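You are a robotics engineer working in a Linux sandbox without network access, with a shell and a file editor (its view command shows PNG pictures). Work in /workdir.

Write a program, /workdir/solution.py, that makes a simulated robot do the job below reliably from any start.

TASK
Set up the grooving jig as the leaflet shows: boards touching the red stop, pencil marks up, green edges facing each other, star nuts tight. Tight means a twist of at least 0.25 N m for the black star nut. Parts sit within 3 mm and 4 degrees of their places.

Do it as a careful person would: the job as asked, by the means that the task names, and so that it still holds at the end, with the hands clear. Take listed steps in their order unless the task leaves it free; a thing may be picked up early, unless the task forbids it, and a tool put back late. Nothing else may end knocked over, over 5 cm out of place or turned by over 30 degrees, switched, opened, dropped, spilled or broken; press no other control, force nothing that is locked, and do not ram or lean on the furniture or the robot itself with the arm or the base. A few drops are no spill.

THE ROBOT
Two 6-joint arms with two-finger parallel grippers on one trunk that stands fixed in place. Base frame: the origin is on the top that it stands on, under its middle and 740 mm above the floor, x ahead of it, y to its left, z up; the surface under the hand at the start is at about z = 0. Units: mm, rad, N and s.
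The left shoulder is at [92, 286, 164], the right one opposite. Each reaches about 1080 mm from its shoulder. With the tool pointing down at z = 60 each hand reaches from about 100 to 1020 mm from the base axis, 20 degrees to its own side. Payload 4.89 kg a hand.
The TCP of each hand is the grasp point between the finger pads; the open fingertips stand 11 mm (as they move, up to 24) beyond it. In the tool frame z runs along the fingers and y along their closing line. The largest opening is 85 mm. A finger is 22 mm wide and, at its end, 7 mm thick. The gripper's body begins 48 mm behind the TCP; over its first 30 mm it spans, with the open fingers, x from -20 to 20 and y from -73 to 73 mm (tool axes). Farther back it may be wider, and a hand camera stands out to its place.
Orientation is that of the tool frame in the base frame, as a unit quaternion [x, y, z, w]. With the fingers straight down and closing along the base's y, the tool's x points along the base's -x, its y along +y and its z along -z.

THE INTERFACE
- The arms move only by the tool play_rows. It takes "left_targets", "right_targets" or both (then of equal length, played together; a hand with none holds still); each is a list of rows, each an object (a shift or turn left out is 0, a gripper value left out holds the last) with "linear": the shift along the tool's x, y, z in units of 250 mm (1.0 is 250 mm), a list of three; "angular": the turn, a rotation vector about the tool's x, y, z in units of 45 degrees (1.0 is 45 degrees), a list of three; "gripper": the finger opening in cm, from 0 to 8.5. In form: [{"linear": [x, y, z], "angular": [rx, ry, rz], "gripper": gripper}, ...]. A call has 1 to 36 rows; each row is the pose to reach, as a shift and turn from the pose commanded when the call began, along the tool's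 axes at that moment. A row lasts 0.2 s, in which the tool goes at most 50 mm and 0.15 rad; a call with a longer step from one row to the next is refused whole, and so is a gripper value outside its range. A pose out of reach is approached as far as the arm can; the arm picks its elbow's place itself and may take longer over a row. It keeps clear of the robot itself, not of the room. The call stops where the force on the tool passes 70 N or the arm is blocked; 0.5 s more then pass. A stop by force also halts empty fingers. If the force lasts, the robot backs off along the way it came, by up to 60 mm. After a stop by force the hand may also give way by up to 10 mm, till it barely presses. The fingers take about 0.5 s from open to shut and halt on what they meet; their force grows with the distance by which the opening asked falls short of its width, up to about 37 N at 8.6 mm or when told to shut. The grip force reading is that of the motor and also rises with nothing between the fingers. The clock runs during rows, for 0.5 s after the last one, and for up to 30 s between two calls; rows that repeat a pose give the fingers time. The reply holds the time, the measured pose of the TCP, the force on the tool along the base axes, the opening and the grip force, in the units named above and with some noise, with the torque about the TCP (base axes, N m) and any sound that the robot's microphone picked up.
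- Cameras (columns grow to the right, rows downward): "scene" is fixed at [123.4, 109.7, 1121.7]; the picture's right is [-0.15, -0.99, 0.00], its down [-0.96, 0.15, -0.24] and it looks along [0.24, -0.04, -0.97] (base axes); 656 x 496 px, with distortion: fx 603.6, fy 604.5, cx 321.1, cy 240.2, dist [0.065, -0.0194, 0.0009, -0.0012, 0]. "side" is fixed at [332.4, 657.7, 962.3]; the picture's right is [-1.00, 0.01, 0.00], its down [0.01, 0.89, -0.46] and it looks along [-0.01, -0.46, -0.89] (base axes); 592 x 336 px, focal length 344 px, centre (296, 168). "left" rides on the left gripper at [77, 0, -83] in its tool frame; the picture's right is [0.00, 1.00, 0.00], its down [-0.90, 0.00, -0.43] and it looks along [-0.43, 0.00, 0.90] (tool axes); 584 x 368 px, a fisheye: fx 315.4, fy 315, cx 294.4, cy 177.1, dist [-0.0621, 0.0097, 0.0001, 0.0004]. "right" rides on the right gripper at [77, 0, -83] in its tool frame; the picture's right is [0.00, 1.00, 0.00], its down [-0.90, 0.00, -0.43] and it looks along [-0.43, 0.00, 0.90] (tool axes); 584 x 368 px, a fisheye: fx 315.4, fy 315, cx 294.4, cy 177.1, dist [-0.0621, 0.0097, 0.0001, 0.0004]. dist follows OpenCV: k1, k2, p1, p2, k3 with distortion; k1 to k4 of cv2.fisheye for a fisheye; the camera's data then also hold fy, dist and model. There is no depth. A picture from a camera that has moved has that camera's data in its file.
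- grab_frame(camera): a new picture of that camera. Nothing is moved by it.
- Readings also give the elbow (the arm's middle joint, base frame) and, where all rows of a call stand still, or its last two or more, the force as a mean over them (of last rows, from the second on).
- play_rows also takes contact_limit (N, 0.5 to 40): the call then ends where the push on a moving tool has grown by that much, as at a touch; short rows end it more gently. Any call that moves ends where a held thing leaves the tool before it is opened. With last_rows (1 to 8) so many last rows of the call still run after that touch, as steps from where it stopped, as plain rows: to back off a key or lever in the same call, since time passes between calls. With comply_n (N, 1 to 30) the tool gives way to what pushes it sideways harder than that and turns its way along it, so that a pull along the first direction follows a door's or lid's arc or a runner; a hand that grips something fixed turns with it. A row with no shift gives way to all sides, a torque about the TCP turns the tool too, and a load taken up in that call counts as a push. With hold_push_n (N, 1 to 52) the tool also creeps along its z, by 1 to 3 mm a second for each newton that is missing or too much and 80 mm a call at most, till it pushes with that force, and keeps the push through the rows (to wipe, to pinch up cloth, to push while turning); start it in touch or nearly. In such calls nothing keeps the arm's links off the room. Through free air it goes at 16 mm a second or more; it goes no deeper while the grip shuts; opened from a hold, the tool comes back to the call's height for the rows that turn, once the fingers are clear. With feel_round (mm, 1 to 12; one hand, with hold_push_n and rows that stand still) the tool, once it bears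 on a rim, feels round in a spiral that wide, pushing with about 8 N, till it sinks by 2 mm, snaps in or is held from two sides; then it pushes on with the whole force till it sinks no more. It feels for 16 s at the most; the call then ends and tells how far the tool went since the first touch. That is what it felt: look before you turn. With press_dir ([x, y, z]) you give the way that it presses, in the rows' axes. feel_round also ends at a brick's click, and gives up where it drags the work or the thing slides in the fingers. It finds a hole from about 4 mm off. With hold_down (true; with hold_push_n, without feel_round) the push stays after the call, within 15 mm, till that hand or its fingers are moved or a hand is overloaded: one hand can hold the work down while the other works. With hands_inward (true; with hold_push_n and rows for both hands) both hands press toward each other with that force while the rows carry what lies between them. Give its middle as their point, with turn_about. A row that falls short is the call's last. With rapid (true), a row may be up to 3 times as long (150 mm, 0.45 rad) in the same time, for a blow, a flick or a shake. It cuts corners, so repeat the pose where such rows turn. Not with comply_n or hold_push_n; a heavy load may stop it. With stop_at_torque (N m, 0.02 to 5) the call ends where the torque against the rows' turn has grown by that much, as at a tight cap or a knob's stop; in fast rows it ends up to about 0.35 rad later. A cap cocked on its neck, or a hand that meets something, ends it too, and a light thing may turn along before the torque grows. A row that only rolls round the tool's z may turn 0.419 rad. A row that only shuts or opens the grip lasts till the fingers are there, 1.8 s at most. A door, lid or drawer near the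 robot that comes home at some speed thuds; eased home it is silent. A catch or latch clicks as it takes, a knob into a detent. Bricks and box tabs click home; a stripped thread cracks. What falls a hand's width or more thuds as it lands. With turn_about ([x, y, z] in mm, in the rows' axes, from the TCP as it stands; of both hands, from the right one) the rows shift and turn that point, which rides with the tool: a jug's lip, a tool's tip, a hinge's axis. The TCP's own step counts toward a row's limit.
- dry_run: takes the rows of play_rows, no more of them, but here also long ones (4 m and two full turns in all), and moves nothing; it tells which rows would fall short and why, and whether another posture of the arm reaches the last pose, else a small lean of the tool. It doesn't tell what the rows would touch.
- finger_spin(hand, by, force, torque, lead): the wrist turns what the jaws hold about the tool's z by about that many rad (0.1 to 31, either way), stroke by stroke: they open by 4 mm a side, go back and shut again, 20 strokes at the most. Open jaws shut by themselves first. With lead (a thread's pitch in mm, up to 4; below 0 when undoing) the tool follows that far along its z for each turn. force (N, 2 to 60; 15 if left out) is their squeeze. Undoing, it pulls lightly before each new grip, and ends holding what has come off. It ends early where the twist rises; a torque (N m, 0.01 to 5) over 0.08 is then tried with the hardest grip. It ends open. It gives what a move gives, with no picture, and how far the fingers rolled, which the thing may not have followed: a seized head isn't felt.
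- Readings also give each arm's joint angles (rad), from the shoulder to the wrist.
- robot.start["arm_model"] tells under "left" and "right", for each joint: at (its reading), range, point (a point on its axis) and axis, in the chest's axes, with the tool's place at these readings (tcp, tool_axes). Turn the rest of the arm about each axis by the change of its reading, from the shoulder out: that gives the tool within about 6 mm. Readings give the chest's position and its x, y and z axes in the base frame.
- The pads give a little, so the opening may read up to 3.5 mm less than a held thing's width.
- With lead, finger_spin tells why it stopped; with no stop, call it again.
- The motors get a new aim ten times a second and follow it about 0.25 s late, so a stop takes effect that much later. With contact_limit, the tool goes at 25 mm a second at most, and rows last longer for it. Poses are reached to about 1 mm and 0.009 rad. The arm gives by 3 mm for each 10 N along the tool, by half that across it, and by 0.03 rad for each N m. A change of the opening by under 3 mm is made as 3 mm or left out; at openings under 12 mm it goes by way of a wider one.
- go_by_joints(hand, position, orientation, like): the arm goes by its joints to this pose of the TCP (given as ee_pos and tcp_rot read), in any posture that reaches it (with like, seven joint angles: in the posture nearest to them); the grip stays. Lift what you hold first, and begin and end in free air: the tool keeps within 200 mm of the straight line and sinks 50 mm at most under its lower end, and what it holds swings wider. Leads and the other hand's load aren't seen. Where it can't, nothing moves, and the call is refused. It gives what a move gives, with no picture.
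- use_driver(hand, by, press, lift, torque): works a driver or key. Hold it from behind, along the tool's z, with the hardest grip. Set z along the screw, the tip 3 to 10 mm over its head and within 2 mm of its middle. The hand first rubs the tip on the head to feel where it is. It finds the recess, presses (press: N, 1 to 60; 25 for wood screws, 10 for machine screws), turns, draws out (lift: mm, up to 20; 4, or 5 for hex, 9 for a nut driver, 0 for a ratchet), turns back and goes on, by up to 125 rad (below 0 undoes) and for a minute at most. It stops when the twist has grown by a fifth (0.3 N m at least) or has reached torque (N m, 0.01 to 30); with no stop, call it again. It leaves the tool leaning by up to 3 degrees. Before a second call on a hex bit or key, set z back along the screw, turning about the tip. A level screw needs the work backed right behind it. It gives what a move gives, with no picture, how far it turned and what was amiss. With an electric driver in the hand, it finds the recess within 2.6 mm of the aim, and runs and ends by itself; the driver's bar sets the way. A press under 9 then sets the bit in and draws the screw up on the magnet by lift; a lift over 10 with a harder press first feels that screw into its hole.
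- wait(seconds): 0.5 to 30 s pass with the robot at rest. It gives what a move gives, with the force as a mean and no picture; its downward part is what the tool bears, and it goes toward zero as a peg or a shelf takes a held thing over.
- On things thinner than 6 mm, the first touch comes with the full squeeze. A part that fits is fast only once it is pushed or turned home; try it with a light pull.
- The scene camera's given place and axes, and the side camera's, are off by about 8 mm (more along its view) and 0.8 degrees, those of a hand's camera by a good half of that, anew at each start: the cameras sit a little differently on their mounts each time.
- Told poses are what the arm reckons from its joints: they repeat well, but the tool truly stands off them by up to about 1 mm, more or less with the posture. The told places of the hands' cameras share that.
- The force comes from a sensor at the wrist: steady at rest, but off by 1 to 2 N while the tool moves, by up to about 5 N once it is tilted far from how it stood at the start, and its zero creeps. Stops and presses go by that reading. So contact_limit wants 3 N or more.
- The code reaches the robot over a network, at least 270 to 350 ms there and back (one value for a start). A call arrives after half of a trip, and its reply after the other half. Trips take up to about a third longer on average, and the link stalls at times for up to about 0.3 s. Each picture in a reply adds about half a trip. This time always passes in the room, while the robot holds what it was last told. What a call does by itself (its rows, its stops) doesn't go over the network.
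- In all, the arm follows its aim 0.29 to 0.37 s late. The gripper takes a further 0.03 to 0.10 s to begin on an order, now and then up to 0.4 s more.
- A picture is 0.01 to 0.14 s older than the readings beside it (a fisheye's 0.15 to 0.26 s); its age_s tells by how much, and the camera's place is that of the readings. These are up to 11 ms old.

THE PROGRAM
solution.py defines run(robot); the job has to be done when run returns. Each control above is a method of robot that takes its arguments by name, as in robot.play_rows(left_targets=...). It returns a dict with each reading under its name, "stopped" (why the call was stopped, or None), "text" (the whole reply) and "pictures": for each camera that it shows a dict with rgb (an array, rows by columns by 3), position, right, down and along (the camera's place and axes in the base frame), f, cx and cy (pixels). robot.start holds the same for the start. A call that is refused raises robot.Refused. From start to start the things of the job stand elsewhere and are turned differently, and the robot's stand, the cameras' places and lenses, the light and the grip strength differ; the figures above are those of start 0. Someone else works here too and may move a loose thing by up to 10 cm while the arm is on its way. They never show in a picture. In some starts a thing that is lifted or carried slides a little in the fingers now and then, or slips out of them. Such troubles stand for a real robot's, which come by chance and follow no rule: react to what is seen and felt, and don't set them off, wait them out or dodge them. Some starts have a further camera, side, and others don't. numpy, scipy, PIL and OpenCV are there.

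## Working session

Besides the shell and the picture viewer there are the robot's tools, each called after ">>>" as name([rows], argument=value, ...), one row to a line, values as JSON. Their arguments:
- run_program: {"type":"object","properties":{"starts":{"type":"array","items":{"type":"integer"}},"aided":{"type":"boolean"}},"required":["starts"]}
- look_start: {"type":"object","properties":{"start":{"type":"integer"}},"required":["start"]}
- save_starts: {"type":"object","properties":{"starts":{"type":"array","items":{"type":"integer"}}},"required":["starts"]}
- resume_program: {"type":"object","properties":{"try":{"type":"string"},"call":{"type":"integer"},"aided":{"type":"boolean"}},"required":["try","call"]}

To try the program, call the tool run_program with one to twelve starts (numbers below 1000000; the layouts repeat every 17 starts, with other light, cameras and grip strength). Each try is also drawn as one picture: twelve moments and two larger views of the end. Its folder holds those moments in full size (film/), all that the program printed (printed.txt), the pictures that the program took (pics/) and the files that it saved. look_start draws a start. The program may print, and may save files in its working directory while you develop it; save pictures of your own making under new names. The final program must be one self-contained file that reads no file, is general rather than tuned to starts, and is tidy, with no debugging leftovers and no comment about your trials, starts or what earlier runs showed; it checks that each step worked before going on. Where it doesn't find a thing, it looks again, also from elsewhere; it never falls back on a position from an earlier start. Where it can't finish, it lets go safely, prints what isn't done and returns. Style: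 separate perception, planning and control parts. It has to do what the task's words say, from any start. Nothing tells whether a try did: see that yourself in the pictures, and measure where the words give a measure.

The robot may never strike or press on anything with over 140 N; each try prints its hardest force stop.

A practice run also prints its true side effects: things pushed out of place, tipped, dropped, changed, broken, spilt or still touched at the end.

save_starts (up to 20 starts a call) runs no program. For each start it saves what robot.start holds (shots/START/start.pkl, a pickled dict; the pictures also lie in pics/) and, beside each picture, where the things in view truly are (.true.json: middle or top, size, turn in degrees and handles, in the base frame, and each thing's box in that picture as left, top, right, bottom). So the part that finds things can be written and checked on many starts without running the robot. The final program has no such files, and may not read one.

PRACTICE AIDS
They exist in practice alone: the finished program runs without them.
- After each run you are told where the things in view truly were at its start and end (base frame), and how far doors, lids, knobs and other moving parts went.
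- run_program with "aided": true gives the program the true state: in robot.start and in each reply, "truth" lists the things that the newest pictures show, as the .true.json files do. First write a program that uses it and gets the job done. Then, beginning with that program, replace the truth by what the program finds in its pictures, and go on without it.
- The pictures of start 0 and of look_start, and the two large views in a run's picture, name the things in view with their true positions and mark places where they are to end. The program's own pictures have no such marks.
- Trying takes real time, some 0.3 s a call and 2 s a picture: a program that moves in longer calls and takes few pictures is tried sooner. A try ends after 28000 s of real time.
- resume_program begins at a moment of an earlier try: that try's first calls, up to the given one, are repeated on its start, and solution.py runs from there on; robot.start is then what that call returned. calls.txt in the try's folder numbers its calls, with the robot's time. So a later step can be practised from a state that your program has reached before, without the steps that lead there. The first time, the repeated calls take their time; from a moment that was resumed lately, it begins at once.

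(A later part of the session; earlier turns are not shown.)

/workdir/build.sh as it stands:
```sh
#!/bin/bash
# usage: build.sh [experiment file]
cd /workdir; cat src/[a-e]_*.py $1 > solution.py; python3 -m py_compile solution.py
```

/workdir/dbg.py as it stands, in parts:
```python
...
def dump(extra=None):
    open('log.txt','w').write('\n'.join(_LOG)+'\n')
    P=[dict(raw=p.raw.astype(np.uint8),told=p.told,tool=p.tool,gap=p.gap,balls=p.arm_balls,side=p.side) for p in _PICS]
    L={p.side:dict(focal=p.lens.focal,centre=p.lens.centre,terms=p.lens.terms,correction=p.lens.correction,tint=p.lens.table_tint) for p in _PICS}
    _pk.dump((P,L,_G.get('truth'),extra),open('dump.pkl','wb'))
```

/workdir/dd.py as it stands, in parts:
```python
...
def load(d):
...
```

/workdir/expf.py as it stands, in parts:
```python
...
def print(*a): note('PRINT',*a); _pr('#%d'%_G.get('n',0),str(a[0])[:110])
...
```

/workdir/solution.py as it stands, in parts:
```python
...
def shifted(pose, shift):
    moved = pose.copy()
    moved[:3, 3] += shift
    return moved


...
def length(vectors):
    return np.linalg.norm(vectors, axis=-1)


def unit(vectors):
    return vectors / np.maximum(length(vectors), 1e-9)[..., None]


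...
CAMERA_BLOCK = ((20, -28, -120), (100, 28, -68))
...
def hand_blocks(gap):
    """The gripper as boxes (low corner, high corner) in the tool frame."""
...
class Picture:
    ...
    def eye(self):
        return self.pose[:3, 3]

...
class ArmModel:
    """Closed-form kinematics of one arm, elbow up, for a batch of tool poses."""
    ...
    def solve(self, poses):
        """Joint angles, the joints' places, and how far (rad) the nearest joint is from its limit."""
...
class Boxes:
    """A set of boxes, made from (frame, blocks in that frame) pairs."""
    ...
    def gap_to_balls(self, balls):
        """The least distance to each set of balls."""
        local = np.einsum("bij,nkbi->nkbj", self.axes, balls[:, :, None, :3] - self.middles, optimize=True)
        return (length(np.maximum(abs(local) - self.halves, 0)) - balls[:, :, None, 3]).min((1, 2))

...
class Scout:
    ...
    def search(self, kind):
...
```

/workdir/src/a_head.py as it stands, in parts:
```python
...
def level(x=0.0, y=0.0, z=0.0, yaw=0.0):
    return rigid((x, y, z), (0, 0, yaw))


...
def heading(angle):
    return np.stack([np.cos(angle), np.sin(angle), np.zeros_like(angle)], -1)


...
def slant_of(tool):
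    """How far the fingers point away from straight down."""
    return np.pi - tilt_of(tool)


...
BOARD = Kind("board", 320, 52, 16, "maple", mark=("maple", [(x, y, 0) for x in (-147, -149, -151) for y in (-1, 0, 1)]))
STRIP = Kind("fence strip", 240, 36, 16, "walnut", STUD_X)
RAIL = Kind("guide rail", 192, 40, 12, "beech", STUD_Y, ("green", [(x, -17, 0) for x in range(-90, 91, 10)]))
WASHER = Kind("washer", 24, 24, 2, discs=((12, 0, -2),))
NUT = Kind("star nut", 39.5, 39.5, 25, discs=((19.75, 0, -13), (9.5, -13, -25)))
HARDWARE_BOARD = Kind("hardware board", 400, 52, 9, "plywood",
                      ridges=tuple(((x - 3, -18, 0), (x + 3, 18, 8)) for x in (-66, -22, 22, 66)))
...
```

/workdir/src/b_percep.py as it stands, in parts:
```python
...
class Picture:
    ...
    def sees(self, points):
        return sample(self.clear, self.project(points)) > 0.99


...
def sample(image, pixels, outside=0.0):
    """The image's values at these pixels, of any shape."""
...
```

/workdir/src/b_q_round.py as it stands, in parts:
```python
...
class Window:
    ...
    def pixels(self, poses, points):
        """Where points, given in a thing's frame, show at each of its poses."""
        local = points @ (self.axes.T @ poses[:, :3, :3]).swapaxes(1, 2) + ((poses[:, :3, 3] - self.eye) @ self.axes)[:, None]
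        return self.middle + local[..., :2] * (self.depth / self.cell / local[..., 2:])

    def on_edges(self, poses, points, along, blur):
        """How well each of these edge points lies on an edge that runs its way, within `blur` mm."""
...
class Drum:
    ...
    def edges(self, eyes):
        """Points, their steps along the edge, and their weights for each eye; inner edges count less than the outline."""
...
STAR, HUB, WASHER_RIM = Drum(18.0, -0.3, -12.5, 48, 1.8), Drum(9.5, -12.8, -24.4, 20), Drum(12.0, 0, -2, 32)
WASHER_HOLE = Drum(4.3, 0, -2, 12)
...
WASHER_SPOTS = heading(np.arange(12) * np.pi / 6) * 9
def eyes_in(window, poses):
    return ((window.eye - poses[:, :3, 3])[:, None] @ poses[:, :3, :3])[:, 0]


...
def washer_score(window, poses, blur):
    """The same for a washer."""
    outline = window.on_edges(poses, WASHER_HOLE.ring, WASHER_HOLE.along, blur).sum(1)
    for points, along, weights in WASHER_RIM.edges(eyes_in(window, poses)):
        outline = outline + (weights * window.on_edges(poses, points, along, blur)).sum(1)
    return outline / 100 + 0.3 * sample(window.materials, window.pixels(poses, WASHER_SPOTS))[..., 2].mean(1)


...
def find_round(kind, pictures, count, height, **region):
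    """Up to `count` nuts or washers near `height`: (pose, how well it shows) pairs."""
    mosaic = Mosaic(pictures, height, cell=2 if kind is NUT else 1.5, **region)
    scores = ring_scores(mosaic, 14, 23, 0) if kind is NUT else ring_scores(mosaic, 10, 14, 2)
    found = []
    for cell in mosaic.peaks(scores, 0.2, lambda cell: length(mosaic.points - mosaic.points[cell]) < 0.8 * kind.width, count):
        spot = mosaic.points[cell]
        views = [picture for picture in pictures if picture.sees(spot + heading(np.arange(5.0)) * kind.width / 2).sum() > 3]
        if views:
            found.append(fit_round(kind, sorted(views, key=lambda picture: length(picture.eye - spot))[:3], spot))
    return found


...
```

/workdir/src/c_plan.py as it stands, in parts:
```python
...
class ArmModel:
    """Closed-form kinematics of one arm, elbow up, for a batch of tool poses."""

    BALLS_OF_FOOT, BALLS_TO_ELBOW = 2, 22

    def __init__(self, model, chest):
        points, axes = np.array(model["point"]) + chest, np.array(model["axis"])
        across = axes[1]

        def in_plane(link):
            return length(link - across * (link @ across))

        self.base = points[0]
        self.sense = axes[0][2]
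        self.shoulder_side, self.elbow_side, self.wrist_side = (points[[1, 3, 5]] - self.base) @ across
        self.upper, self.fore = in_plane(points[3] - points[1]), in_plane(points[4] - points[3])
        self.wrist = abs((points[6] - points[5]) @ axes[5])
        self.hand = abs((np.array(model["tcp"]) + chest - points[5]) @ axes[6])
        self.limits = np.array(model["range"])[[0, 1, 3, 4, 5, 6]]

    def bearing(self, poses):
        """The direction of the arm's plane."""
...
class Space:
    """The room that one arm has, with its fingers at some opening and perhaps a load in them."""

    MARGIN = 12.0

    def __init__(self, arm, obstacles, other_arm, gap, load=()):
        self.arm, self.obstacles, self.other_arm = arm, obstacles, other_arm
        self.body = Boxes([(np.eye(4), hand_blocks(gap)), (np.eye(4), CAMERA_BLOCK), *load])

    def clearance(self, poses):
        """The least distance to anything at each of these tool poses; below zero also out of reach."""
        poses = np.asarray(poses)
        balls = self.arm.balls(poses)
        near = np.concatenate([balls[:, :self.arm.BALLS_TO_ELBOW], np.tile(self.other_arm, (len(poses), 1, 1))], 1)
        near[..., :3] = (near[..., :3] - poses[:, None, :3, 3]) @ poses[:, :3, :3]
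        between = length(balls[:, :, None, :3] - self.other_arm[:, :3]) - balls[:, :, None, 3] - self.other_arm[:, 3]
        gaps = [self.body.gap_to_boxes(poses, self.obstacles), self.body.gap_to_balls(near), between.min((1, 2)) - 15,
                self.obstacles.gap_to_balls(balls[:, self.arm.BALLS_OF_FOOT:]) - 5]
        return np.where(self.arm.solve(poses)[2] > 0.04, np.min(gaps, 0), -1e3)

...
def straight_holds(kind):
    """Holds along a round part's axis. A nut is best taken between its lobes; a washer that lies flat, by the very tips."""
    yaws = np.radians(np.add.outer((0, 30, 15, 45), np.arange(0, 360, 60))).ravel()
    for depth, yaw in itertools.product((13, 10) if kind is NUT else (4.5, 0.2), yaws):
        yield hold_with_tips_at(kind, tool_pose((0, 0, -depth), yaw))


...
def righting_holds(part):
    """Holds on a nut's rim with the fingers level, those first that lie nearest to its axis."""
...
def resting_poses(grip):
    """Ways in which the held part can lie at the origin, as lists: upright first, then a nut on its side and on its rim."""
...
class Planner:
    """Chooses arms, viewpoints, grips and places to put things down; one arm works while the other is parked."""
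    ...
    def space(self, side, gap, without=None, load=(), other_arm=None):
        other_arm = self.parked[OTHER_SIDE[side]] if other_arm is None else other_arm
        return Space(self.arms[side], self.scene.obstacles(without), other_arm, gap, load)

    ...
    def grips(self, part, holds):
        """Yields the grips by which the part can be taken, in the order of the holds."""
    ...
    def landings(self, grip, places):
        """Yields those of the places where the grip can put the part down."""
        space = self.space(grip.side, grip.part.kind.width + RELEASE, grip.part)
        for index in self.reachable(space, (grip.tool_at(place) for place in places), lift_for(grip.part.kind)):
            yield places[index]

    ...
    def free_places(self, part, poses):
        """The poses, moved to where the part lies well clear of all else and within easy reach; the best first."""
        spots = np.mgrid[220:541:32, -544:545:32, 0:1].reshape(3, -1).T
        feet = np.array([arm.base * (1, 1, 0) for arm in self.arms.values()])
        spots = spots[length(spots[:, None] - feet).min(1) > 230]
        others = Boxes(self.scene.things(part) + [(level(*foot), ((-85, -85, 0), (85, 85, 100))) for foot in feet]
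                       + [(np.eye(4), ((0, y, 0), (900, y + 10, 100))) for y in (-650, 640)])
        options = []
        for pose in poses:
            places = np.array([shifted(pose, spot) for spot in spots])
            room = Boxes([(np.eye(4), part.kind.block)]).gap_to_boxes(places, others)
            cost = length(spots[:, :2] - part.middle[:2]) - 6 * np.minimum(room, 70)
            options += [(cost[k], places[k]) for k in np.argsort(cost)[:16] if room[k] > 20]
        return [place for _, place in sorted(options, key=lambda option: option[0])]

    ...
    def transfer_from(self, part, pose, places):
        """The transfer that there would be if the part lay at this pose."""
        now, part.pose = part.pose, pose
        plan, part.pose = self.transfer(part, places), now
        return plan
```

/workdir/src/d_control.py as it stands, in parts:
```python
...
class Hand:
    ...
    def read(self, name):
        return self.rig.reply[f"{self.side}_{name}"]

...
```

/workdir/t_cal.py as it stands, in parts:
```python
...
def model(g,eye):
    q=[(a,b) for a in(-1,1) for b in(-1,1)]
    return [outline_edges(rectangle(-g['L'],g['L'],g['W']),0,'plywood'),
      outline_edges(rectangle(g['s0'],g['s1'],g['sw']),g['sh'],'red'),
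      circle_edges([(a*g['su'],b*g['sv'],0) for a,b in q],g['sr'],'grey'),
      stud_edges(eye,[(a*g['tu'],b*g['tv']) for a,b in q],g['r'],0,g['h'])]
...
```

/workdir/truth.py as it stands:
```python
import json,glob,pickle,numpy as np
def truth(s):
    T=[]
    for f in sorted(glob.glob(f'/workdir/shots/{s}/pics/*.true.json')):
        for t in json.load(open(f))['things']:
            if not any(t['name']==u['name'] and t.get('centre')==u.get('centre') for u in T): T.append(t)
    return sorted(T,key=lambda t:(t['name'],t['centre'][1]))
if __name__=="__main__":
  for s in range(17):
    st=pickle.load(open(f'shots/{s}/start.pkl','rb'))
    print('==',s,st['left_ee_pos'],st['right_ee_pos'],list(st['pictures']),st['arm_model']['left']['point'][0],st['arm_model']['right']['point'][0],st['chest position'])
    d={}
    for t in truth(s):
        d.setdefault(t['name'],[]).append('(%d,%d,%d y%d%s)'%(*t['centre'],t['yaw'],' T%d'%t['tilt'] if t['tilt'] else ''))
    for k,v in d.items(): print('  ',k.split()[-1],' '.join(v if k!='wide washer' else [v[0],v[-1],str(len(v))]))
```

>>> run_program(starts=[0,1])

```text
start 0: the program ran to its end; ended at 109 s after 231 calls; force stops 0; side effects: none; picture: runs/011_start0/film.png
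truly, at the start (base frame, mm): penciled maple board middle [349.0, 324.0, 8.0], turned 0.0 degrees; walnut fence strip middle [348.0, 533.0, 8.0], turned -5.0 degrees; green-edged guide rail middle [292.0, -215.0, 6.0], turned 85.0 degrees; penciled maple board middle [363.0, 416.0, 8.0], turned -2.0 degrees; walnut fence strip middle [297.0, -145.0, 8.0], turned 2.0 degrees; green-edged guide rail middle [268.0, -301.0, 6.0], turned -84.0 degrees; wide washer middle [495.0, 146.0, 18.0], turned -90.0 degrees; wide washer middle [495.0, 102.0, 18.0], turned -90.0 degrees; wide washer middle [495.0, 58.0, 18.0], turned -90.0 degrees; wide washer middle [495.0, 14.0, 18.0], turned -90.0 degrees; black star nut middle [495.0, 258.0, 22.0], turned -90.0 degrees; black star nut middle [544.0, 157.0, 13.0], turned -175.0 degrees; black star nut middle [226.0, -359.0, 13.0], turned 172.0 degrees; black star nut middle [462.0, -241.0, 13.0], turned 145.0 degrees; grooving jig leaflet middle [679.0, 80.0, 133.0], turned -90.0 degrees; hardware board middle [495.0, 80.0, 9.0], turned -90.0 degrees
truly, at the end (base frame, mm): penciled maple board middle [349.0, 324.0, 8.0], turned 0.0 degrees; walnut fence strip middle [348.0, 533.0, 8.0], turned -5.0 degrees; green-edged guide rail middle [292.0, -215.0, 6.0], turned 85.0 degrees; penciled maple board middle [363.0, 416.0, 8.0], turned -2.0 degrees; walnut fence strip middle [297.0, -145.0, 8.0], turned 2.0 degrees; green-edged guide rail middle [268.0, -301.0, 6.0], turned -84.0 degrees; wide washer middle [495.0, 146.0, 18.0], turned -90.0 degrees; wide washer middle [495.0, 102.0, 18.0], turned -90.0 degrees; wide washer middle [495.0, 58.0, 18.0], turned -90.0 degrees; wide washer middle [495.0, 14.0, 18.0], turned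 -90.0 degrees; black star nut middle [495.0, 258.0, 22.0], turned -90.0 degrees; black star nut middle [544.0, 157.0, 13.0], turned -175.0 degrees; black star nut middle [226.0, -359.0, 13.0], turned 172.0 degrees; black star nut middle [462.0, -241.0, 13.0], turned 145.0 degrees; pointed walnut brace middle [283.0, 927.0, 15.0], turned 0.0 degrees; pointed walnut brace middle [387.0, 927.0, 15.0], turned 0.0 degrees
right hand would fall short: row 7, 8, 9, 10, 11, 12, 13, 14, 15, 16, 17, 18, 19, 20, 21, 22, 23, 24, 25, 26, 27, 28, 29, 30 (row 7: the arm would meet the robot's body; short by 5.0 mm and 0.0 rad; no clear posture reaches the last pose from here)
{'stopped': None, 'right hand would fall short': "row 7, 8, 9, 10, 11, 12, 13, 14, 15, 16, 17, 18, 19, 20, 21, 22, 23, 24, 25, 26, 27, 28, 29, 30 (row 7: the arm would meet the robot's body; short by 5.0 mm and 0.0 rad; no clear posture reaches the last pose from here)"}

start 1: the program ran to its end; ended at 106 s after 237 calls; force stops 0; side effects: none; picture: runs/011_start1/film.png
truly, at the start (base frame, mm): penciled maple board middle [358.0, 136.0, 8.0], turned -5.0 degrees; walnut fence strip middle [269.0, 339.0, 8.0], turned -3.0 degrees; green-edged guide rail middle [391.0, -412.0, 6.0], turned -85.0 degrees; penciled maple board middle [371.0, 223.0, 8.0], turned 0.0 degrees; walnut fence strip middle [284.0, -341.0, 8.0], turned 0.0 degrees; green-edged guide rail middle [186.0, -538.0, 6.0], turned 101.0 degrees; wide washer middle [504.0, -59.0, 18.0], turned -86.0 degrees; wide washer middle [507.0, -103.0, 18.0], turned -86.0 degrees; wide washer middle [510.0, -147.0, 18.0], turned -86.0 degrees; wide washer middle [513.0, -191.0, 18.0], turned -86.0 degrees; black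 star nut middle [554.0, 44.0, 19.0], turned 87.0 degrees; black star nut middle [456.0, -99.0, 15.0], turned 34.0 degrees; black star nut middle [525.0, -406.0, 13.0], turned -177.0 degrees; black star nut middle [239.0, -408.0, 13.0], turned 90.0 degrees; grooving jig leaflet middle [672.0, -117.0, 133.0], turned -91.0 degrees; hardware board middle [508.0, -125.0, 9.0], turned -86.0 degrees
truly, at the end (base frame, mm): penciled maple board middle [358.0, 136.0, 8.0], turned -5.0 degrees; walnut fence strip middle [269.0, 339.0, 8.0], turned -3.0 degrees; green-edged guide rail middle [391.0, -412.0, 6.0], turned -85.0 degrees; penciled maple board middle [371.0, 223.0, 8.0], turned 0.0 degrees; walnut fence strip middle [284.0, -341.0, 8.0], turned 0.0 degrees; green-edged guide rail middle [186.0, -538.0, 6.0], turned 101.0 degrees; wide washer middle [504.0, -59.0, 18.0], turned -86.0 degrees; wide washer middle [507.0, -103.0, 18.0], turned -86.0 degrees; wide washer middle [510.0, -147.0, 18.0], turned -86.0 degrees; wide washer middle [513.0, -191.0, 18.0], turned -86.0 degrees; black star nut middle [554.0, 44.0, 19.0], turned 87.0 degrees; black star nut middle [456.0, -99.0, 15.0], turned 34.0 degrees; black star nut middle [525.0, -406.0, 13.0], turned -177.0 degrees; black star nut middle [239.0, -408.0, 13.0], turned 90.0 degrees; pointed walnut brace middle [283.0, 727.0, 15.0], turned 0.0 degrees; pointed walnut brace middle [283.0, 760.0, 15.0], turned 0.0 degrees
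right hand would fall short: row 5, 6, 7, 8, 9, 10, 11, 12, 13, 14, 15, 16, 17, 18, 19, 20, 21, 22, 23, 24, 25, 26, 27, 28, 29, 30, 31, 32, 33 (row 5: joint 6 at its end (1 is at the shoulder); short by 12.0 mm and 0.698 rad; no clear posture reaches the last pose from here)
{'stopped': None, 'right hand would fall short': 'row 5, 6, 7, 8, 9, 10, 11, 12, 13, 14, 15, 16, 17, 18, 19, 20, 21, 22, 23, 24, 25, 26, 27, 28, 29, 30, 31, 32, 33 (row 5: joint 6 at its end (1 is at the shoulder); short by 12.0 mm and 0.698 rad; no clear posture reaches the last pose from here)'}
```

```bash
cd /workdir && cat > t_dry.py <<'E'
import pickle,re,numpy as np,solution as S
from solution import *
from builtins import print
np.set_printoptions(precision=1,suppress=True,linewidth=200)
D=[]
for s in (0,1):
    st=pickle.load(open('shots/%d/start.pkl'%s,'rb'))
    arms={k:ArmModel(st['arm_model'][k],st['chest position']) for k in ('left','right')}
    for side,gap,poses,npre,t,keys in pickle.load(open('runs/011_start%d/dry.pkl'%s,'rb')):
        m=re.search(r'\(row (\d+): ([^;]*); short by ([\d.]+) mm and ([\d.]+)',t)
        if not m: continue
        row=int(m.group(1))-1
        if 'body' not in m.group(2) or row<=npre: continue
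        d=poses[row][:3,3]-poses[row-1][:3,3]
        p=shifted(poses[row],-unit(d)*min(float(m.group(3)),8))
        D.append((side,gap,p,arms[side]))
pickle.dump(D,open('dry_pts.pkl','wb'))
print(len(D))
R=[]
for side,gap,pose,arm in D:
    balls=arm.balls(pose[None])[0]
    loc=balls.copy(); loc[:,:3]=(balls[:,:3]-pose[:3,3])@pose[:3,:3]; r=[]
    for name,B in (('hand',Boxes([(np.eye(4),hand_blocks(gap))])),('cam',Boxes([(np.eye(4),CAMERA_BLOCK)]))):
        g=np.array([B.gap_to_balls(loc[None,k:k+1])[0] for k in range(22)]); r+=[g.argmin(),g.min()]
    d=length(balls[:15,None,:3]-balls[None,26:,:3])-balls[:15,None,3]-balls[None,26:,3]
    k=np.unravel_index(d.argmin(),d.shape)
    R.append((side=='left',gap,pose[2,3],*r,k[0],k[1]+26,d.min(),np.degrees(arm.solve(pose[None])[0][0][2])))
R=np.array(R); m=np.min(R[:,[4,6]],1)
print(np.percentile(m,[0,10,50,90,95,100]))
print(R[np.argsort(-m)][:45])
E
python3 t_dry.py
```

```text
300
[-12.    1.   22.6  90.3 101.4 185.3]
[[  1.   85.  330.    3.  185.3   3.  244.7   9.   30.  176.9 130.7]
 [  1.   45.  330.    5.  146.7   7.  151.   10.   30.  208.1 123.4]
 [  0.   85.  330.    5.  128.6   8.  133.9  10.   30.  206.8 124. ]
 [  0.   85.  330.    3.  119.5   8.  145.7  10.   30.  208.8 123.4]
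 [  0.   85.  330.    3.  116.8   3.  200.4  10.   30.  207.6 123.8]
 [  0.   85.  330.    3.  116.1   4.  202.4   8.   35.  216.6 120.1]
 [  0.   85.  330.    5.  112.2   8.  144.6   8.   35.  214.5 120.1]
 [  0.   85.  330.    3.  111.8   4.  198.5   8.   35.  214.3 120.1]
 [  0.   85.   25.    1.  109.2   5.  139.8   7.   30.   11.5 160. ]
 [  0.   45.   80.    4.  107.    3.  157.7   7.   30.   15.2 159.4]
 [  1.   45.   25.    5.  105.6   4.  136.7   7.   30.   17.5 159.1]
 [  0.   45.   25.    5.  108.7   5.  105.3   7.   30.   16.2 159.3]
 [  1.   45.   40.    4.  103.3   4.  158.6   7.   30.   17.1 159.2]
 [  0.   45.  330.    5.  103.2   8.  135.1   8.   35.  207.7 120.2]
 [  0.   85.   25.    4.  103.1   4.  163.1   7.   30.   17.3 159.3]
 [  0.   85.  330.    5.  101.3   7.  184.8   8.   35.  210.7 120.1]
 [  1.   45.  330.    4.  100.4   7.  182.7   8.   35.  212.7 120.1]
 [  0.   45.   40.    4.  100.1   4.  154.2   7.   30.   15.2 159.4]
 [  1.   85.   25.    4.   98.5   4.  160.1   7.   30.   19.  159. ]
 [  0.   85.  330.    4.   97.4   5.  178.    8.   35.  212.1 120.2]
 [  1.   85.  330.    4.   97.    7.  176.8   8.   35.  209.8 120.2]
 [  1.   45.   25.    4.   95.7   1.   95.4   7.   30.   19.  159. ]
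 [  1.   85.  330.    7.   95.2   9.  131.1   8.   35.  197.3 117.8]
 [  0.   85.   40.    1.   94.9   1.  144.8   7.   30.   14.  159.6]
 [  0.   45.  330.    4.   93.4   3.  176.7   8.   35.  206.9 120.2]
 [  0.   85.   25.    4.   93.2   4.  154.6   7.   30.   18.1 159.1]
 [  0.   45.  330.    4.   92.8   2.  172.6   8.   35.  206.9 120.2]
 [  0.   45.   25.    4.   92.6   5.  123.5   7.   30.   18.1 159.1]
 [  1.   85.   25.    1.   91.6   1.  139.5   7.   30.   13.9 159.6]
 [  1.   85.   25.    4.   91.5   4.  151.3   7.   30.   18.8 159. ]
 [  1.   45.   25.    1.   90.2   5.  121.5   7.   30.   19.5 158.9]
 [  0.   85.  330.    4.   88.7   7.  170.4   8.   35.  202.3 120. ]
 [  1.   85.  330.    7.   88.7   3.  155.1   8.   35.  199.1 120.1]
 [  0.   45.   25.    5.   88.4   4.  134.2   7.   30.   18.9 159. ]
 [  1.   85.   25.    5.   86.5   5.   96.7   7.   30.   18.8 159. ]
 [  1.   85.   25.    5.   85.9   5.  106.    7.   30.   19.8 158.9]
 [  1.   45.   25.    5.   88.7   5.   85.7   7.   30.   19.  159. ]
 [  0.   45.   80.    4.   84.4   4.  144.9   7.   30.   21.  158.8]
 [  1.   85.   25.    5.   84.4   1.  121.6   7.   30.   18.8 159. ]
 [  1.   85.  330.    7.   83.8   4.  170.7   8.   35.  193.5 118.3]
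 [  0.   85.   25.    1.   83.8   1.  119.9   7.   30.   18.4 159. ]
 [  1.   45.  260.    5.   82.5   3.   95.3   5.   35.  164.4 133.1]
 [  1.   85.  200.    2.   79.8   3.  142.2   8.   30.   86.1 148.3]
 [  1.   45.   80.    1.   79.4   5.   89.7   7.   30.   20.3 158.9]
 [  0.   85.   25.    5.   87.1   5.   77.7   7.   30.   18.  159.1]]
```

```bash
cd /workdir && cat > t_dry2.py <<'E'
import pickle,re,numpy as np,solution as S
from solution import *
from builtins import print
np.set_printoptions(precision=0,suppress=True,linewidth=200)
D=pickle.load(open('dry_pts.pkl','rb')); R=[]
for side,gap,pose,arm in D:
    J,at,room=arm.solve(pose[None]); J=np.degrees(J[0])
    balls=arm.balls(pose[None])[0]
    loc=balls.copy(); loc[:,:3]=(balls[:,:3]-pose[:3,3])@pose[:3,:3]; r=[]
    for name,B in (('hand',Boxes([(np.eye(4),hand_blocks(gap))])),('cam',Boxes([(np.eye(4),CAMERA_BLOCK)]))):
        g=np.array([B.gap_to_balls(loc[None,k:k+1])[0] for k in range(22)]); r+=[g.argmin(),g.min()]
    d=length(balls[:15,None,:3]-balls[None,26:,:3])-balls[:15,None,3]-balls[None,26:,3]
    R.append((side=='left',gap,length((pose[:3,3]-arm.base)[:2]),pose[2,3],*r,d.min(),*J[1:],100*room[0]))
R=np.array(R); m=np.min(R[:,[5,7]],1)
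print('left gap r z | hball hgap cball cgap wgap | lean bend j4 j5 roll room')
ok=(R[:,10]<157)&(R[:,-1]>4)
print(ok.sum(),np.percentile(m[ok],[0,10,50,90,95,100]))
print(R[ok][np.argsort(-m[ok])][:50])
print('bend',np.sort(R[R[:,10]>=155,10]).round(1)[::6])
print(D[0][3].limits*57.3)
E
python3 t_dry2.py
```

```text
left gap r z | hball hgap cball cgap wgap | lean bend j4 j5 roll room
164 [-12.  -3.  18.  89. 103. 185.]
[[   1.   85.  254.  330.    3.  185.    3.  245.  177.  -55.  131.  101.   94. -171.    7.]
 [   1.   45.  238.  330.    5.  147.    7.  151.  208.  -52.  123.   81.   84.  -32.   37.]
 [   0.   85.  201.  330.    5.  129.    8.  134.  207.  -59.  124.   76.   87.  -16.    8.]
 [   0.   85.  187.  330.    3.  119.    8.  146.  209.  -54.  123.   78.   97.   39.   25.]
 [   0.   85.  182.  330.    3.  117.    3.  200.  208.  -57.  124.   77.   96. -151.   15.]
 [   0.   85.  186.  330.    3.  116.    4.  202.  217.  -52.  120.   68.   90. -163.   20.]
 [   0.   85.  182.  330.    5.  112.    8.  145.  214.  -53.  120.   67.   90.  -33.   28.]
 [   0.   85.  182.  330.    3.  112.    4.  198.  214.  -53.  120.   67.   90. -160.   26.]
 [   0.   45.  170.  330.    5.  103.    8.  135.  208.  -55.  120.   65.   90.  -12.   16.]
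 [   0.   85.  214.  330.    5.  101.    7.  185.  211.  -52.  120.   65.   79.   76.   30.]
 [   1.   45.  179.  330.    4.  100.    7.  183.  213.  -53.  120.   67.   90.   89.   25.]
 [   0.   85.  146.  330.    4.   97.    5.  178.  212.  -52.  120.   66.  101.  102.   31.]
 [   1.   85.  174.  330.    4.   97.    7.  177.  210.  -55.  120.   66.   90.   77.   20.]
 [   1.   85.  141.  330.    7.   95.    9.  131.  197.  -52.  118.   55.   93.  -17.   26.]
 [   0.   45.  169.  330.    4.   93.    3.  177.  207.  -56.  120.   65.   90. -106.   15.]
 [   0.   45.  169.  330.    4.   93.    2.  173.  207.  -56.  120.   65.   90.  -98.   15.]
 [   0.   85.  126.  330.    4.   89.    7.  170.  202.  -55.  120.   61.  101.  108.   16.]
 [   1.   85.  198.  330.    7.   89.    3.  155.  199.  -57.  120.   60.   79. -107.   11.]
 [   1.   85.  174.  330.    7.   84.    4.  171.  194.  -55.  118.   54.   83. -145.   15.]
 [   1.   45.  237.  260.    5.   83.    3.   95.  164.  -55.  133.   83.   80.  -63.   37.]
 [   1.   85.  221.  200.    2.   80.    3.  142.   86.  -55.  148.  112.  108. -138.   27.]
 [   1.   45.  129.  330.    7.   74.    9.  126.  187.  -56.  118.   50.   93.  -14.    7.]
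 [   0.   85.  193.  260.    5.   71.    7.   97.  161.  -54.  131.   77.   90.  -28.   39.]
 [   1.   45.  195.  260.    4.   71.    4.  150.  163.  -53.  131.   78.   90. -151.   41.]
 [   0.   45.  198.  260.    5.   71.    4.  134.  165.  -53.  131.   78.   90.  -98.   44.]
 [   0.   85.  180.  260.    4.   67.    5.  120.  165.  -52.  132.   82.  101.   81.   47.]
 [   0.   85.  188.  260.    4.   62.    7.   93.  158.  -55.  131.   76.   90.   26.   34.]
 [   1.   85.  190.  260.    4.   58.    4.  141.  159.  -55.  131.   76.   90. -141.   36.]
 [   1.   45.  155.  260.    4.   54.    4.  126.  156.  -53.  131.   74.  101.  108.   41.]
 [   1.   85.  190.  260.    4.   52.    5.  118.  159.  -55.  131.   76.   90.   64.   36.]
 [   0.   85.  206.  200.    5.   65.    4.   48.  124.  -52.  140.   88.   90.  -24.   43.]
 [   1.   45.  203.  200.    5.   71.    4.   48.  121.  -53.  140.   87.   90.  -10.   42.]
 [   0.   85.  219.  200.    3.   76.    4.   45.  116.  -55.  143.   99.   95.   23.   36.]
 [   0.   85.  177.  260.    5.   41.    5.  124.  150.  -58.  131.   73.   90.  107.   23.]
 [   1.   85.  206.  200.    5.   37.    5.  111.  124.  -52.  140.   88.   90.  120.   43.]
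 [   1.   45.  198.  200.    5.   36.    3.   56.  116.  -54.  140.   86.   90.  -65.   42.]
 [   1.   45.  154.  200.    3.   35.    5.   70.  108.  -53.  143.   90.  116.   91.   36.]
 [   0.   45.  197.  200.    5.   35.    4.   91.  116.  -55.  140.   85.   90. -102.   42.]
 [   1.   45.  141.  260.    4.   32.    3.  107.  148.  -54.  130.   67.   98.  -41.   35.]
 [   1.   45.  190.   80.    4.   31.    4.   90.   52.  -43.  154.   99.   88. -170.    8.]
 [   0.   45.  196.  130.    4.   31.    4.   84.   67.  -55.  150.   95.   90. -152.   24.]
 [   1.   45.  162.  260.    4.   31.    8.   83.  140.  -62.  131.   69.   90.   29.    8.]
 [   0.   45.  206.   80.    5.   28.    5.   52.   39.  -48.  157.  109.   90.   75.   13.]
 [   1.   45.  206.   80.    5.   28.    5.   72.   39.  -48.  157.  109.   90.  112.   13.]
 [   1.   45.  227.   80.    5.   25.    5.   41.   49.  -44.  155.  105.   80.   58.   15.]
 [   0.   45.  188.   80.    4.   25.    4.   80.   55.  -34.  151.   92.   84. -168.   13.]
 [   1.   85.  198.   80.    4.   24.    4.   83.   50.  -44.  154.   99.   86. -158.   17.]
 [   1.   45.  220.   80.    5.   24.    5.   77.   51.  -44.  155.  103.   81. -131.   16.]
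 [   1.   45.  202.  130.    5.   24.    5.   72.   74.  -53.  150.   97.   90.  114.   25.]
 [   0.   85.  210.   80.    5.   24.    5.   72.   40.  -46.  156.  110.   90.  100.   13.]]
bend [155. 156. 157. 157. 157. 157. 158. 159. 159. 159. 159. 159. 159. 159. 159. 159. 159. 159. 159. 159. 159. 160.]
[[-170.  170.]
 [ -95.  112.]
 [   2.  164.]
 [ -66.  273.]
 [-170.  170.]
 [-175.  175.]]
```

```bash
cd /workdir && cat >> t_dry2.py <<'E'
print('----')
ok=(R[:,10]<157.5)&(R[:,-1]>4)&(R[:,9]>-50)
Q=R[ok]; mm=m[ok]
for b in range(8):
    s=(Q[:,5]<=Q[:,7])&(Q[:,4]==b)
    if s.any(): print('hand',b,s.sum(),np.sort(Q[s,5]))
    s=(Q[:,5]>Q[:,7])&(Q[:,6]==b)
    if s.any(): print('cam ',b,s.sum(),np.sort(Q[s,7]))
print(Q[np.argsort(-mm)][:24])
print('lean',np.sort(R[(m>40)&(R[:,10]<157),9]))
E
python3 t_dry2.py | sed -n '/----/,$p'
```

```text
----
hand 3 5 [-1.  1.  2.  3.  6.]
cam  3 5 [-10.  -8.  -3.   0.  15.]
hand 4 12 [ 4. 12. 12. 14. 15. 17. 18. 24. 25. 26. 26. 31.]
cam  4 11 [-6. -3. -2.  1.  5.  9. 11. 11. 12. 15. 16.]
hand 5 26 [ 7.  9. 10. 10. 11. 13. 18. 18. 19. 19. 20. 21. 21. 22. 22. 22. 22. 22. 22. 23. 23. 24. 24. 25. 28. 28.]
cam  5 10 [-9. -7. -4. -3. -2. -1.  4.  5.  8. 13.]
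[[   1.   45.  190.   80.    4.   31.    4.   90.   52.  -43.  154.   99.   88. -170.    8.]
 [   0.   45.  206.   80.    5.   28.    5.   52.   39.  -48.  157.  109.   90.   75.   13.]
 [   1.   45.  206.   80.    5.   28.    5.   72.   39.  -48.  157.  109.   90.  112.   13.]
 [   0.   45.  174.   80.    4.   26.    2.   51.   35.  -48.  157.  109.  101.  -85.   12.]
 [   1.   45.  202.   80.    4.   26.    4.   71.   37.  -49.  157.  108.   90. -120.   12.]
 [   1.   45.  227.   80.    5.   25.    5.   41.   49.  -44.  155.  105.   80.   58.   15.]
 [   0.   45.  188.   80.    4.   25.    4.   80.   55.  -34.  151.   92.   84. -168.   13.]
 [   1.   85.  198.   80.    4.   24.    4.   83.   50.  -44.  154.   99.   86. -158.   17.]
 [   1.   45.  220.   80.    5.   24.    5.   77.   51.  -44.  155.  103.   81. -131.   16.]
 [   0.   85.  210.   80.    5.   24.    5.   72.   40.  -46.  156.  110.   90.  100.   13.]
 [   1.   45.  267.   80.    5.   23.    5.   56.   35.  -44.  157.  105.   66.   69.   12.]
 [   0.   85.  212.  130.    5.   23.    3.   70.   82.  -49.  149.  100.   90.  -88.   25.]
 [   1.   45.  201.   80.    5.   22.    5.   72.   37.  -50.  157.  107.   90.  123.   12.]
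 [   0.   85.  209.   80.    5.   22.    3.   51.   40.  -46.  157.  110.   90.  -81.   13.]
 [   1.   85.  212.  130.    5.   22.    4.   79.   82.  -49.  149.  100.   90. -104.   25.]
 [   0.   85.  209.   80.    5.   22.    4.   74.   40.  -46.  157.  110.   90. -108.   13.]
 [   1.   85.  212.  130.    5.   22.    5.   73.   82.  -49.  149.  100.   90.   86.   25.]
 [   1.   45.  190.  200.    5.   22.    8.   65.  123.  -40.  134.   69.   85.   11.   52.]
 [   0.   85.  140.   80.    5.   21.    4.   81.   63.  -34.  152.   98.  106.  144.   21.]
 [   0.   45.  197.   80.    5.   21.    5.   74.   51.  -35.  151.   92.   81. -162.   22.]
 [   0.   85.  209.   80.    5.   20.    4.   71.   40.  -46.  157.  110.   90. -100.   13.]
 [   1.   85.  150.  200.    5.   19.    8.   68.  120.  -40.  134.   70.   97.  -15.   52.]
 [   0.   85.  146.  200.    5.   19.    8.   72.  119.  -40.  134.   70.   99.  -19.   52.]
 [   0.   45.  227.  130.    5.   18.    5.   68.   74.  -50.  149.   94.   80. -115.   26.]]
lean [-65. -65. -65. -59. -58. -57. -57. -56. -56. -56. -55. -55. -55. -55. -55. -55. -55. -55. -55. -55. -55. -54. -54. -53. -53. -53. -53. -53. -53. -53. -52. -52. -52. -52. -52. -52. -52.]
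```

```bash
cd /workdir && python3 - <<'E'
import re
p='src/c_plan.py'; s=open(p).read()
s=s.replace('''    BALLS_OF_FOOT, BALLS_TO_ELBOW = 2, 22
''','''    BALLS_OF_FOOT, BALLS_TO_ELBOW = 2, 22
    MOST_LEAN_BACK, MOST_BEND = np.radians(51), np.radians(160)    # beyond these the arm meets the robot's body
''')
s=s.replace('''        self.limits = np.array(model["range"])[[0, 1, 3, 4, 5, 6]]
''','''        self.limits = np.array(model["range"])[[0, 1, 3, 4, 5, 6]]
        self.limits[1, 0], self.limits[2, 1] = -self.MOST_LEAN_BACK, self.MOST_BEND
''')
s=s.replace('''    MARGIN = 12.0
''','''    MARGIN = 12.0
    SHYNESS = np.r_[8, 8, 12, 16, 29, 29, np.full(16, 16)]    # how far the robot keeps its hand off the balls of its own arm
''')
s=s.replace('''        near[..., :3] = (near[..., :3] - poses[:, None, :3, 3]) @ poses[:, :3, :3]
''','''        near[..., :3] = (near[..., :3] - poses[:, None, :3, 3]) @ poses[:, :3, :3]
        near[..., 3] += np.resize(self.SHYNESS, near.shape[1])
''')
open(p,'w').write(s)
p='src/b_q_round.py'; s=open(p).read()
s=s.replace('''    """The same for a washer."""
    outline = window.on_edges(poses, WASHER_HOLE.ring, WASHER_HOLE.along, blur).sum(1)
    for points, along, weights in WASHER_RIM.edges(eyes_in(window, poses)):
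        outline = outline + (weights * window.on_edges(poses, points, along, blur)).sum(1)
    return outline / 100 + 0.3 * sample(window.materials, window.pixels(poses, WASHER_SPOTS))[..., 2].mean(1)
''','''    """The same for a washer. Seen nearly edge on it would match any straight edge, so that counts for little."""
    eyes = eyes_in(window, poses)
    outline = window.on_edges(poses, WASHER_HOLE.ring, WASHER_HOLE.along, blur).sum(1)
    for points, along, weights in WASHER_RIM.edges(eyes):
        outline = outline + (weights * window.on_edges(poses, points, along, blur)).sum(1)
    steel = sample(window.materials, window.pixels(poses, WASHER_SPOTS))[..., 2].mean(1)
    return outline / 100 * np.clip(unit(eyes)[:, 2] / 0.6, 0, 1) + 0.3 * steel
''')
s=s.replace('''        views = [picture for picture in pictures if picture.sees(spot + heading(np.arange(5.0)) * kind.width / 2).sum() > 3]
''','''        rim = spot + heading(np.arange(5.0)) * kind.width / 2
        views = [picture for picture in pictures if picture.sees(rim).sum() > 3 and unit(picture.eye - spot)[2] > 0.55]
''')
open(p,'w').write(s)
E
./build.sh; cat t_plan2.py; cat t_wash.py; (time python3 t_plan2.py "[0,1,5,10,16]") 2>&1 | cut -c1-260
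```

```text
import sys
from t_plan import *
st=pickle.load(open('shots/0/start.pkl','rb'))
NF=pickle.load(open('nutfits.pkl','rb'))
def f(p): return '(%d,%d y%d t%d)'%(*p[:2,3],np.degrees(yaw_of(p)),np.degrees(tilt_of(p)))
for s in eval(sys.argv[1]):
    sc=scene_of(s); T=[t for t in truth(s) if t['centre'][1]<680]
    for p in sc.parts:
        t=min(T,key=lambda t:length(np.array(t['centre'][:2])-p.pose[:2,3])+50*(p.kind is HARDWARE_BOARD))
        if p.kind is NUT and t['tilt']:
            R=level(yaw=np.radians(t['yaw']))@rigid(turn=(0,np.radians(t['tilt']),0)); p.pose=shifted(R,t['centre']-carry(R,(0,0,-12.5)))
            p.pose=shifted(p.pose,max(0,-NUT.underside(p.pose))*UP)
    for p in sc.parts:
        if p.kind is HARDWARE_BOARD: p.pose[2,3]=9
        if p.kind is WASHER: p.pose[2,3]=19
        if p.kind is NUT:
            for s_,t,pose,_ in NF:
                if s_%17==s and length(carry(pose,(0,0,-12.5))-carry(p.pose,(0,0,-12.5)))<8 and t['tilt']: p.pose=pose
    pl=Planner(sc,{k:ArmModel(st['arm_model'][k],st['chest position']) for k in('left','right')}); out=[]; t0=time.time()
    for slot in sc.slots:
        k=slot.kind
        rel=shifted(slot.pose,{BOARD:(-8.5,6.5*np.sign(slot.pose[1,3]),0),STRIP:(0,0,11.5),WASHER:(0,0,5)}.get(k,(0,0,0)))
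        places=[sc.jig@rel@level(yaw=t) for t in slot.turns]; o=''
        if not sc.loose(k): out.append('none'); continue
        for n in range(5):
            p=pl.handiest(sc.loose(k),places); plan=pl.transfer(p,places)
            if plan:
                sl=np.degrees(slant_of(plan[0].tool_at(p.pose)))
                o+=plan[0].side[0]+('/%d'%sl if sl>1 else '')+('' if plan[0].opening-k.width>15 else '.%d'%(plan[0].opening-k.width)); pl.working=plan[0].side; break
            plan=pl.regrip(p,places)
            if not plan: o+='FAIL'+f(p.pose)+str(p.pose[:3,2]); pickle.dump((sc,p),open('/tmp/fail_%d_%d.pkl'%(s,p.pose[1,3]),'wb')); break
            g=plan[0]; o+='[%s%s s%d>%s s%d]'%(g.side[0],f(p.pose),np.degrees(slant_of(g.tool_at(p.pose))),f(plan[1]),np.degrees(slant_of(g.tool_at(plan[1])))); p.pose=plan[1]
        sc.occupy(slot,p); p.pose=sc.jig@(level(*rel[:2,3],16) if k is BOARD else slot.pose)
        if slot is sc.slots[1]:
            for _ in range(1):
              for sl_,start,travel,gap in pl.squaring_pushes(.8):
                ok=[a[0] for a in pl.arms for y in(0,np.pi) if pl.reaches(a,sc.jig@start@tool_pose((0,0,tip_reach(gap)),y),gap)]
                if not ok: o+='NOPUSH'
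                sc.note_push(sl_,start)
        out.append(o)
    print(s,'%.0fs'%(time.time()-t0),' '.join(out),flush=True)
from data import *
import time,sys
from solution import *
for d in RUNS[int(sys.argv[1])::2]:
    s,pics,T,jig=loadc(d)
    W=[np.array(t['centre'],float) for t in T if t['name']=='wide washer']
    W=[w for k,w in enumerate(W) if all(length(w-u)>3 for u in W[:k])]
    ps=[p for p in pics if p.tag in('survey',)]
    t=time.time(); C=spot_round(WASHER,ps,8,19,centre=(380,0),half=(280,640)); t=time.time()-t
    out=[]
    for c,sc in C:
        e=min(length(w[:2]-c[:2]) for w in W)
        vs=sorted([p for p in pics if p.sees(c)],key=lambda p:length(p.eye-c))[:3]
        pose,f=fit_round(WASHER,vs,c)
        w=min(W,key=lambda w:length(w-c))
        out.append('%.2f/%.2f'%(sc,f)+('*(%.1f z%.1f t%.0f)'%(length(pose[:2,3]-w[:2]),pose[2,3],np.degrees(tilt_of(pose))) if e<6 else ''))
    print(s,'%.1fs'%t,' '.join(out))
0 64s l l l.12 l l r l l l l l l.6 [r(462,-240 y-34 t179) s55>(476,-256 y-95 t86) s38][r(476,-256 y-95 t86) s55>(476,-256 y-145 t0) s31]r FAIL(226,-359 y172 t0)[0. 0. 1.]
1 73s l l r.6 [l(269,339 y-3 t0) s14>(316,352 y-90 t0) s14]l r [r(186,-538 y-169 t0) s30>(316,-544 y180 t0) s29]r r r r r r [r(462,-102 y-146 t48) s24>(412,160 y-90 t0) s24]r [r(565,43 y-94 t88) s11>(476,160 y168 t49) s27]r/49 FAIL(239,-408 y90 t0)[0. 0. 1.]
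5 26s r l r l r r r r r r l r.12 r FAIL(202,-440 y89 t0)[0. 0. 1.]
10 60s l l r l r [r(278,-447 y1 t0) s14>(316,-448 y45 t0) s14]r r r r r r l l FAIL(191,-370 y-153 t0)[ 0. -0.  1.]
16 46s r.12 l r.12 l r [r(262,-318 y174 t0) s14>(316,-384 y-135 t0) s14]r r r r r l l l [r(178,-352 y32 t0) s45>(316,-320 y-42 t0) s45]r

real	4m29.571s
user	4m22.579s
sys	0m5.447s
```

```bash
cd /workdir && cat > t_fail.py <<'E'
import sys,glob
from t_plan import *
from builtins import print
st=pickle.load(open('shots/0/start.pkl','rb'))
for fn in sorted(glob.glob('/tmp/fail_*')):
    sc,p=pickle.load(open(fn,'rb'))
    import solution as S
    for q in sc.parts+sc.slots: q.kind={k.name:k for k in (BOARD,STRIP,RAIL,WASHER,NUT,HARDWARE_BOARD)}[q.kind.name]
    pl=Planner(sc,{k:ArmModel(st['arm_model'][k],st['chest position']) for k in('left','right')})
    slot=sc.slots[-1]; places=[sc.jig@slot.pose@level(yaw=t) for t in slot.turns]
    t=time.time(); G=list(itertools.islice(pl.grips(p,righting_holds(p)),400))
    print(fn,p.pose[:3,3],len(G),[(g.side[0],int(np.degrees(slant_of(g.hold)))) for g in G[:60:5]],'%.0fs'%(time.time()-t))
    if G:
        g=G[0]; poses=list(resting_poses(g))[0]; fp=pl.free_places(p,poses); L=list(itertools.islice(pl.landings(g,fp),8)); print('  ',len(poses),len(fp),[(l[:2,3],bool(pl.transfer_from(p,l,places))) for l in L])
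    tool=[p.pose@h for h in list(straight_holds(NUT))[:24]]
    sp=pl.space('left',46,p); print('  left straight',sp.clearance(tool).round(0))
E
ls -la /tmp/fail_*; find /tmp -maxdepth 1 -name 'fail_*' -mmin +30 -delete; python3 t_fail.py 2>&1 | cut -c1-400
```

```text
-rw-r--r-- 1 agent agent 7225 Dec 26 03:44 /tmp/fail_0_-359.pkl
-rw-r--r-- 1 agent agent 7225 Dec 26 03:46 /tmp/fail_10_-370.pkl
-rw-r--r-- 1 agent agent 7225 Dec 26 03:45 /tmp/fail_1_-408.pkl
-rw-r--r-- 1 agent agent 7225 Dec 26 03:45 /tmp/fail_5_-440.pkl
/tmp/fail_0_-359.pkl [ 226.  -359.    25.5] 114 [('r', 24), ('r', 24), ('r', 24), ('r', 24), ('r', 34), ('r', 34), ('r', 34), ('r', 34), ('r', 34), ('r', 34), ('r', 45), ('r', 45)] 2s
   8 128 [(array([ 284., -352.]), False), (array([ 284., -352.]), False), (array([ 284., -352.]), False), (array([ 284., -352.]), False), (array([ 284., -320.]), False), (array([ 284., -320.]), False), (array([ 284., -320.]), False), (array([ 284., -320.]), False)]
  left straight [  -99.   -99.   -99.   -99.   -99. -1000.   -99.   -99.   -99.   -99.   -99.   -99.   -99.   -99.   -99.   -99.   -99.   -99.   -99.   -99.   -99.   -99.   -99.   -99.]
/tmp/fail_10_-370.pkl [ 191.  -370.    25.5] 67 [('r', 34), ('r', 34), ('r', 34), ('r', 34), ('r', 45), ('r', 45), ('r', 45), ('r', 45), ('r', 45), ('r', 45), ('r', 54), ('r', 54)] 2s
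   8 128 [(array([ 284., -352.]), False), (array([ 284., -352.]), False), (array([ 284., -352.]), False), (array([ 284., -352.]), False), (array([ 284., -320.]), False), (array([ 284., -320.]), False), (array([ 284., -320.]), False), (array([ 284., -320.]), False)]
  left straight [ -108.  -108.  -108.  -108.  -108.  -108.  -108.  -108.  -108.  -108.  -108.  -108.  -108.  -108.  -108.  -108. -1000.  -108.  -108.  -108.  -108.  -108.  -108.  -108.]
/tmp/fail_1_-408.pkl [ 239.  -408.    25.5] 101 [('r', 24), ('r', 24), ('r', 24), ('r', 24), ('r', 34), ('r', 34), ('r', 34), ('r', 34), ('r', 34), ('r', 34), ('r', 45), ('r', 45)] 2s
   8 128 [(array([ 316., -416.]), False), (array([ 316., -416.]), False), (array([ 316., -416.]), False), (array([ 316., -416.]), False), (array([ 284., -480.]), False), (array([ 284., -480.]), False), (array([ 284., -480.]), False), (array([ 316., -448.]), False)]
  left straight [  -95.   -86.   -92.   -95.   -86.   -92.   -85.   -95.   -93.   -86.   -95.   -93. -1000.   -91.   -91.   -90.   -91.   -91.   -84.   -95.   -95.   -86.   -95.   -95.]
/tmp/fail_5_-440.pkl [ 202.  -440.    25.5] 72 [('r', 35), ('r', 35), ('r', 35), ('r', 35), ('r', 35), ('r', 45), ('r', 45), ('r', 45), ('r', 45), ('r', 45), ('r', 45), ('r', 54)] 1s
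   8 128 [(array([ 284., -480.]), False), (array([ 284., -480.]), False), (array([ 284., -480.]), False), (array([ 284., -480.]), False), (array([ 284., -512.]), False), (array([ 284., -512.]), False), (array([ 284., -512.]), False), (array([ 284., -512.]), False)]
  left straight [ -107.  -107.  -107.  -107.  -107.  -107.  -107.  -107.  -107.  -107.  -107.  -107. -1000.  -107.  -107.  -107.  -107.  -107.  -107.  -107.  -107.  -107.  -107.  -107.]
```

```bash
cd /workdir && python3 - <<'E'
p='src/c_plan.py'; s=open(p).read()
s=s.replace("np.radians(51), np.radians(160)    # beyond these the arm meets the robot's body","np.radians(53), np.radians(160.5)    # near these the arm meets the robot's body")
s=s.replace("spots = spots[length(spots[:, None] - feet).min(1) > 230]","spots = spots[length(spots[:, None] - feet).min(1) > 275]")
open(p,'w').write(s)
E
./build.sh; nproc; for l in "[0,2,3]" "[1,4,6]" "[5,7,8]" "[10,9,11]" "[16,12]" "[13,14,15]"; do (OMP_NUM_THREADS=1 OPENBLAS_NUM_THREADS=1 python3 t_plan2.py "$l" 2>&1 | cut -c1-330 > /tmp/pl_$(echo $l|tr -d '[],').txt) & done; wait; cat /tmp/pl_*.txt
```

```text
2
0 22s l l l.12 l l r l l l l l l.6 [r(462,-240 y-34 t179) s55>(476,-256 y-95 t86) s38][r(476,-256 y-95 t86) s55>(476,-256 y-145 t0) s31]r [r(226,-359 y172 t0) s24>(316,-288 y142 t0) s24]r
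2 4s l l r l r r r r r r l l r/15 r
3 3s l l l l r l l l l l l l l l
10 18s l l r l r [r(278,-447 y1 t0) s14>(348,-448 y-90 t0) s14]r r r r r r l l [r(191,-370 y-153 t0) s34>(348,-384 y177 t0) s35]r
9 16s l lNOPUSH l [l(158,-237 y-10 t0) s0>(476,-416 y-90 t0) s0]r r [r(250,-351 y-175 t0) s14>(348,-416 y135 t0) s14]r r r r r l l r [r(440,-140 y-79 t48) s12>(380,-320 y14 t0) s36]r
11 2s l l l [l(198,596 y-4 t0) s14>(348,544 y0 t0) s14]l r r l l l l l l l l
13 8s l l l l r [r(209,-311 y-177 t0) s29>(316,-256 y-135 t0) s29]r l l l l l l r l
14 4s l l l l r l l l l l l l r r
15 21s r lNOPUSH [r(167,-305 y-6 t0) s14>(476,-448 y45 t0) s14]r [l(259,428 y-69 t0) s29>(348,416 y-90 t0) s29]l [r(243,-396 y170 t0) s14>(412,-416 y180 t0) s14]r [r(220,-498 y165 t0) s14>(316,-544 y180 t0) s14]r r r r r l/13 l r r
1 29s l l r.6 [l(269,339 y-3 t0) s14>(316,288 y-90 t0) s14]l r [r(186,-538 y-169 t0) s30>(316,-544 y180 t0) s29]r r r r r r [r(462,-102 y-146 t48) s24>(412,160 y-90 t0) s24]r [r(239,-408 y90 t0) s24>(348,-416 y90 t0) s24]r [r(565,43 y-94 t88) s11>(476,160 y168 t49) s27]l/49
4 2s r.12 l r l r r r r r r l r r r
6 3s l l r l r [r(243,-557 y-65 t0) s15>(316,-544 y0 t0) s14]r r r r r l l/19 r.6 r
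16 20s r.12 l r.12 l r [r(262,-318 y174 t0) s14>(348,-384 y-135 t0) s14]r r r r r l l l [r(178,-352 y32 t0) s34>(348,-352 y-27 t0) s34]r
12 7s l l l.6 [l(211,526 y-8 t0) s29>(348,512 y0 t0) s29]l r r l l l l l/4 l r l
5 11s r l r l r r r r r r l r.12 r [r(202,-440 y89 t0) s24>(348,-448 y-1 t0) s24]r
7 14s l l r l r r r r r r l l/24 [r(463,-273 y-64 t49) s34>(444,-416 y-46 t0) s14]r [r(465,66 y173 t46) s35>(476,160 y167 t0) s11]r
8 11s r lNOPUSH l [l(134,-286 y170 t0) s0>(284,224 y0 t0) s0]l [r(266,-370 y178 t0) s15>(316,-544 y180 t0) s14]r [r(281,-439 y175 t0) s15>(348,-480 y180 t0) s14]r r r r r l/3 r/47 r [r(482,-222 y-53 t48) s24>(412,-384 y43 t0) s24]r
```

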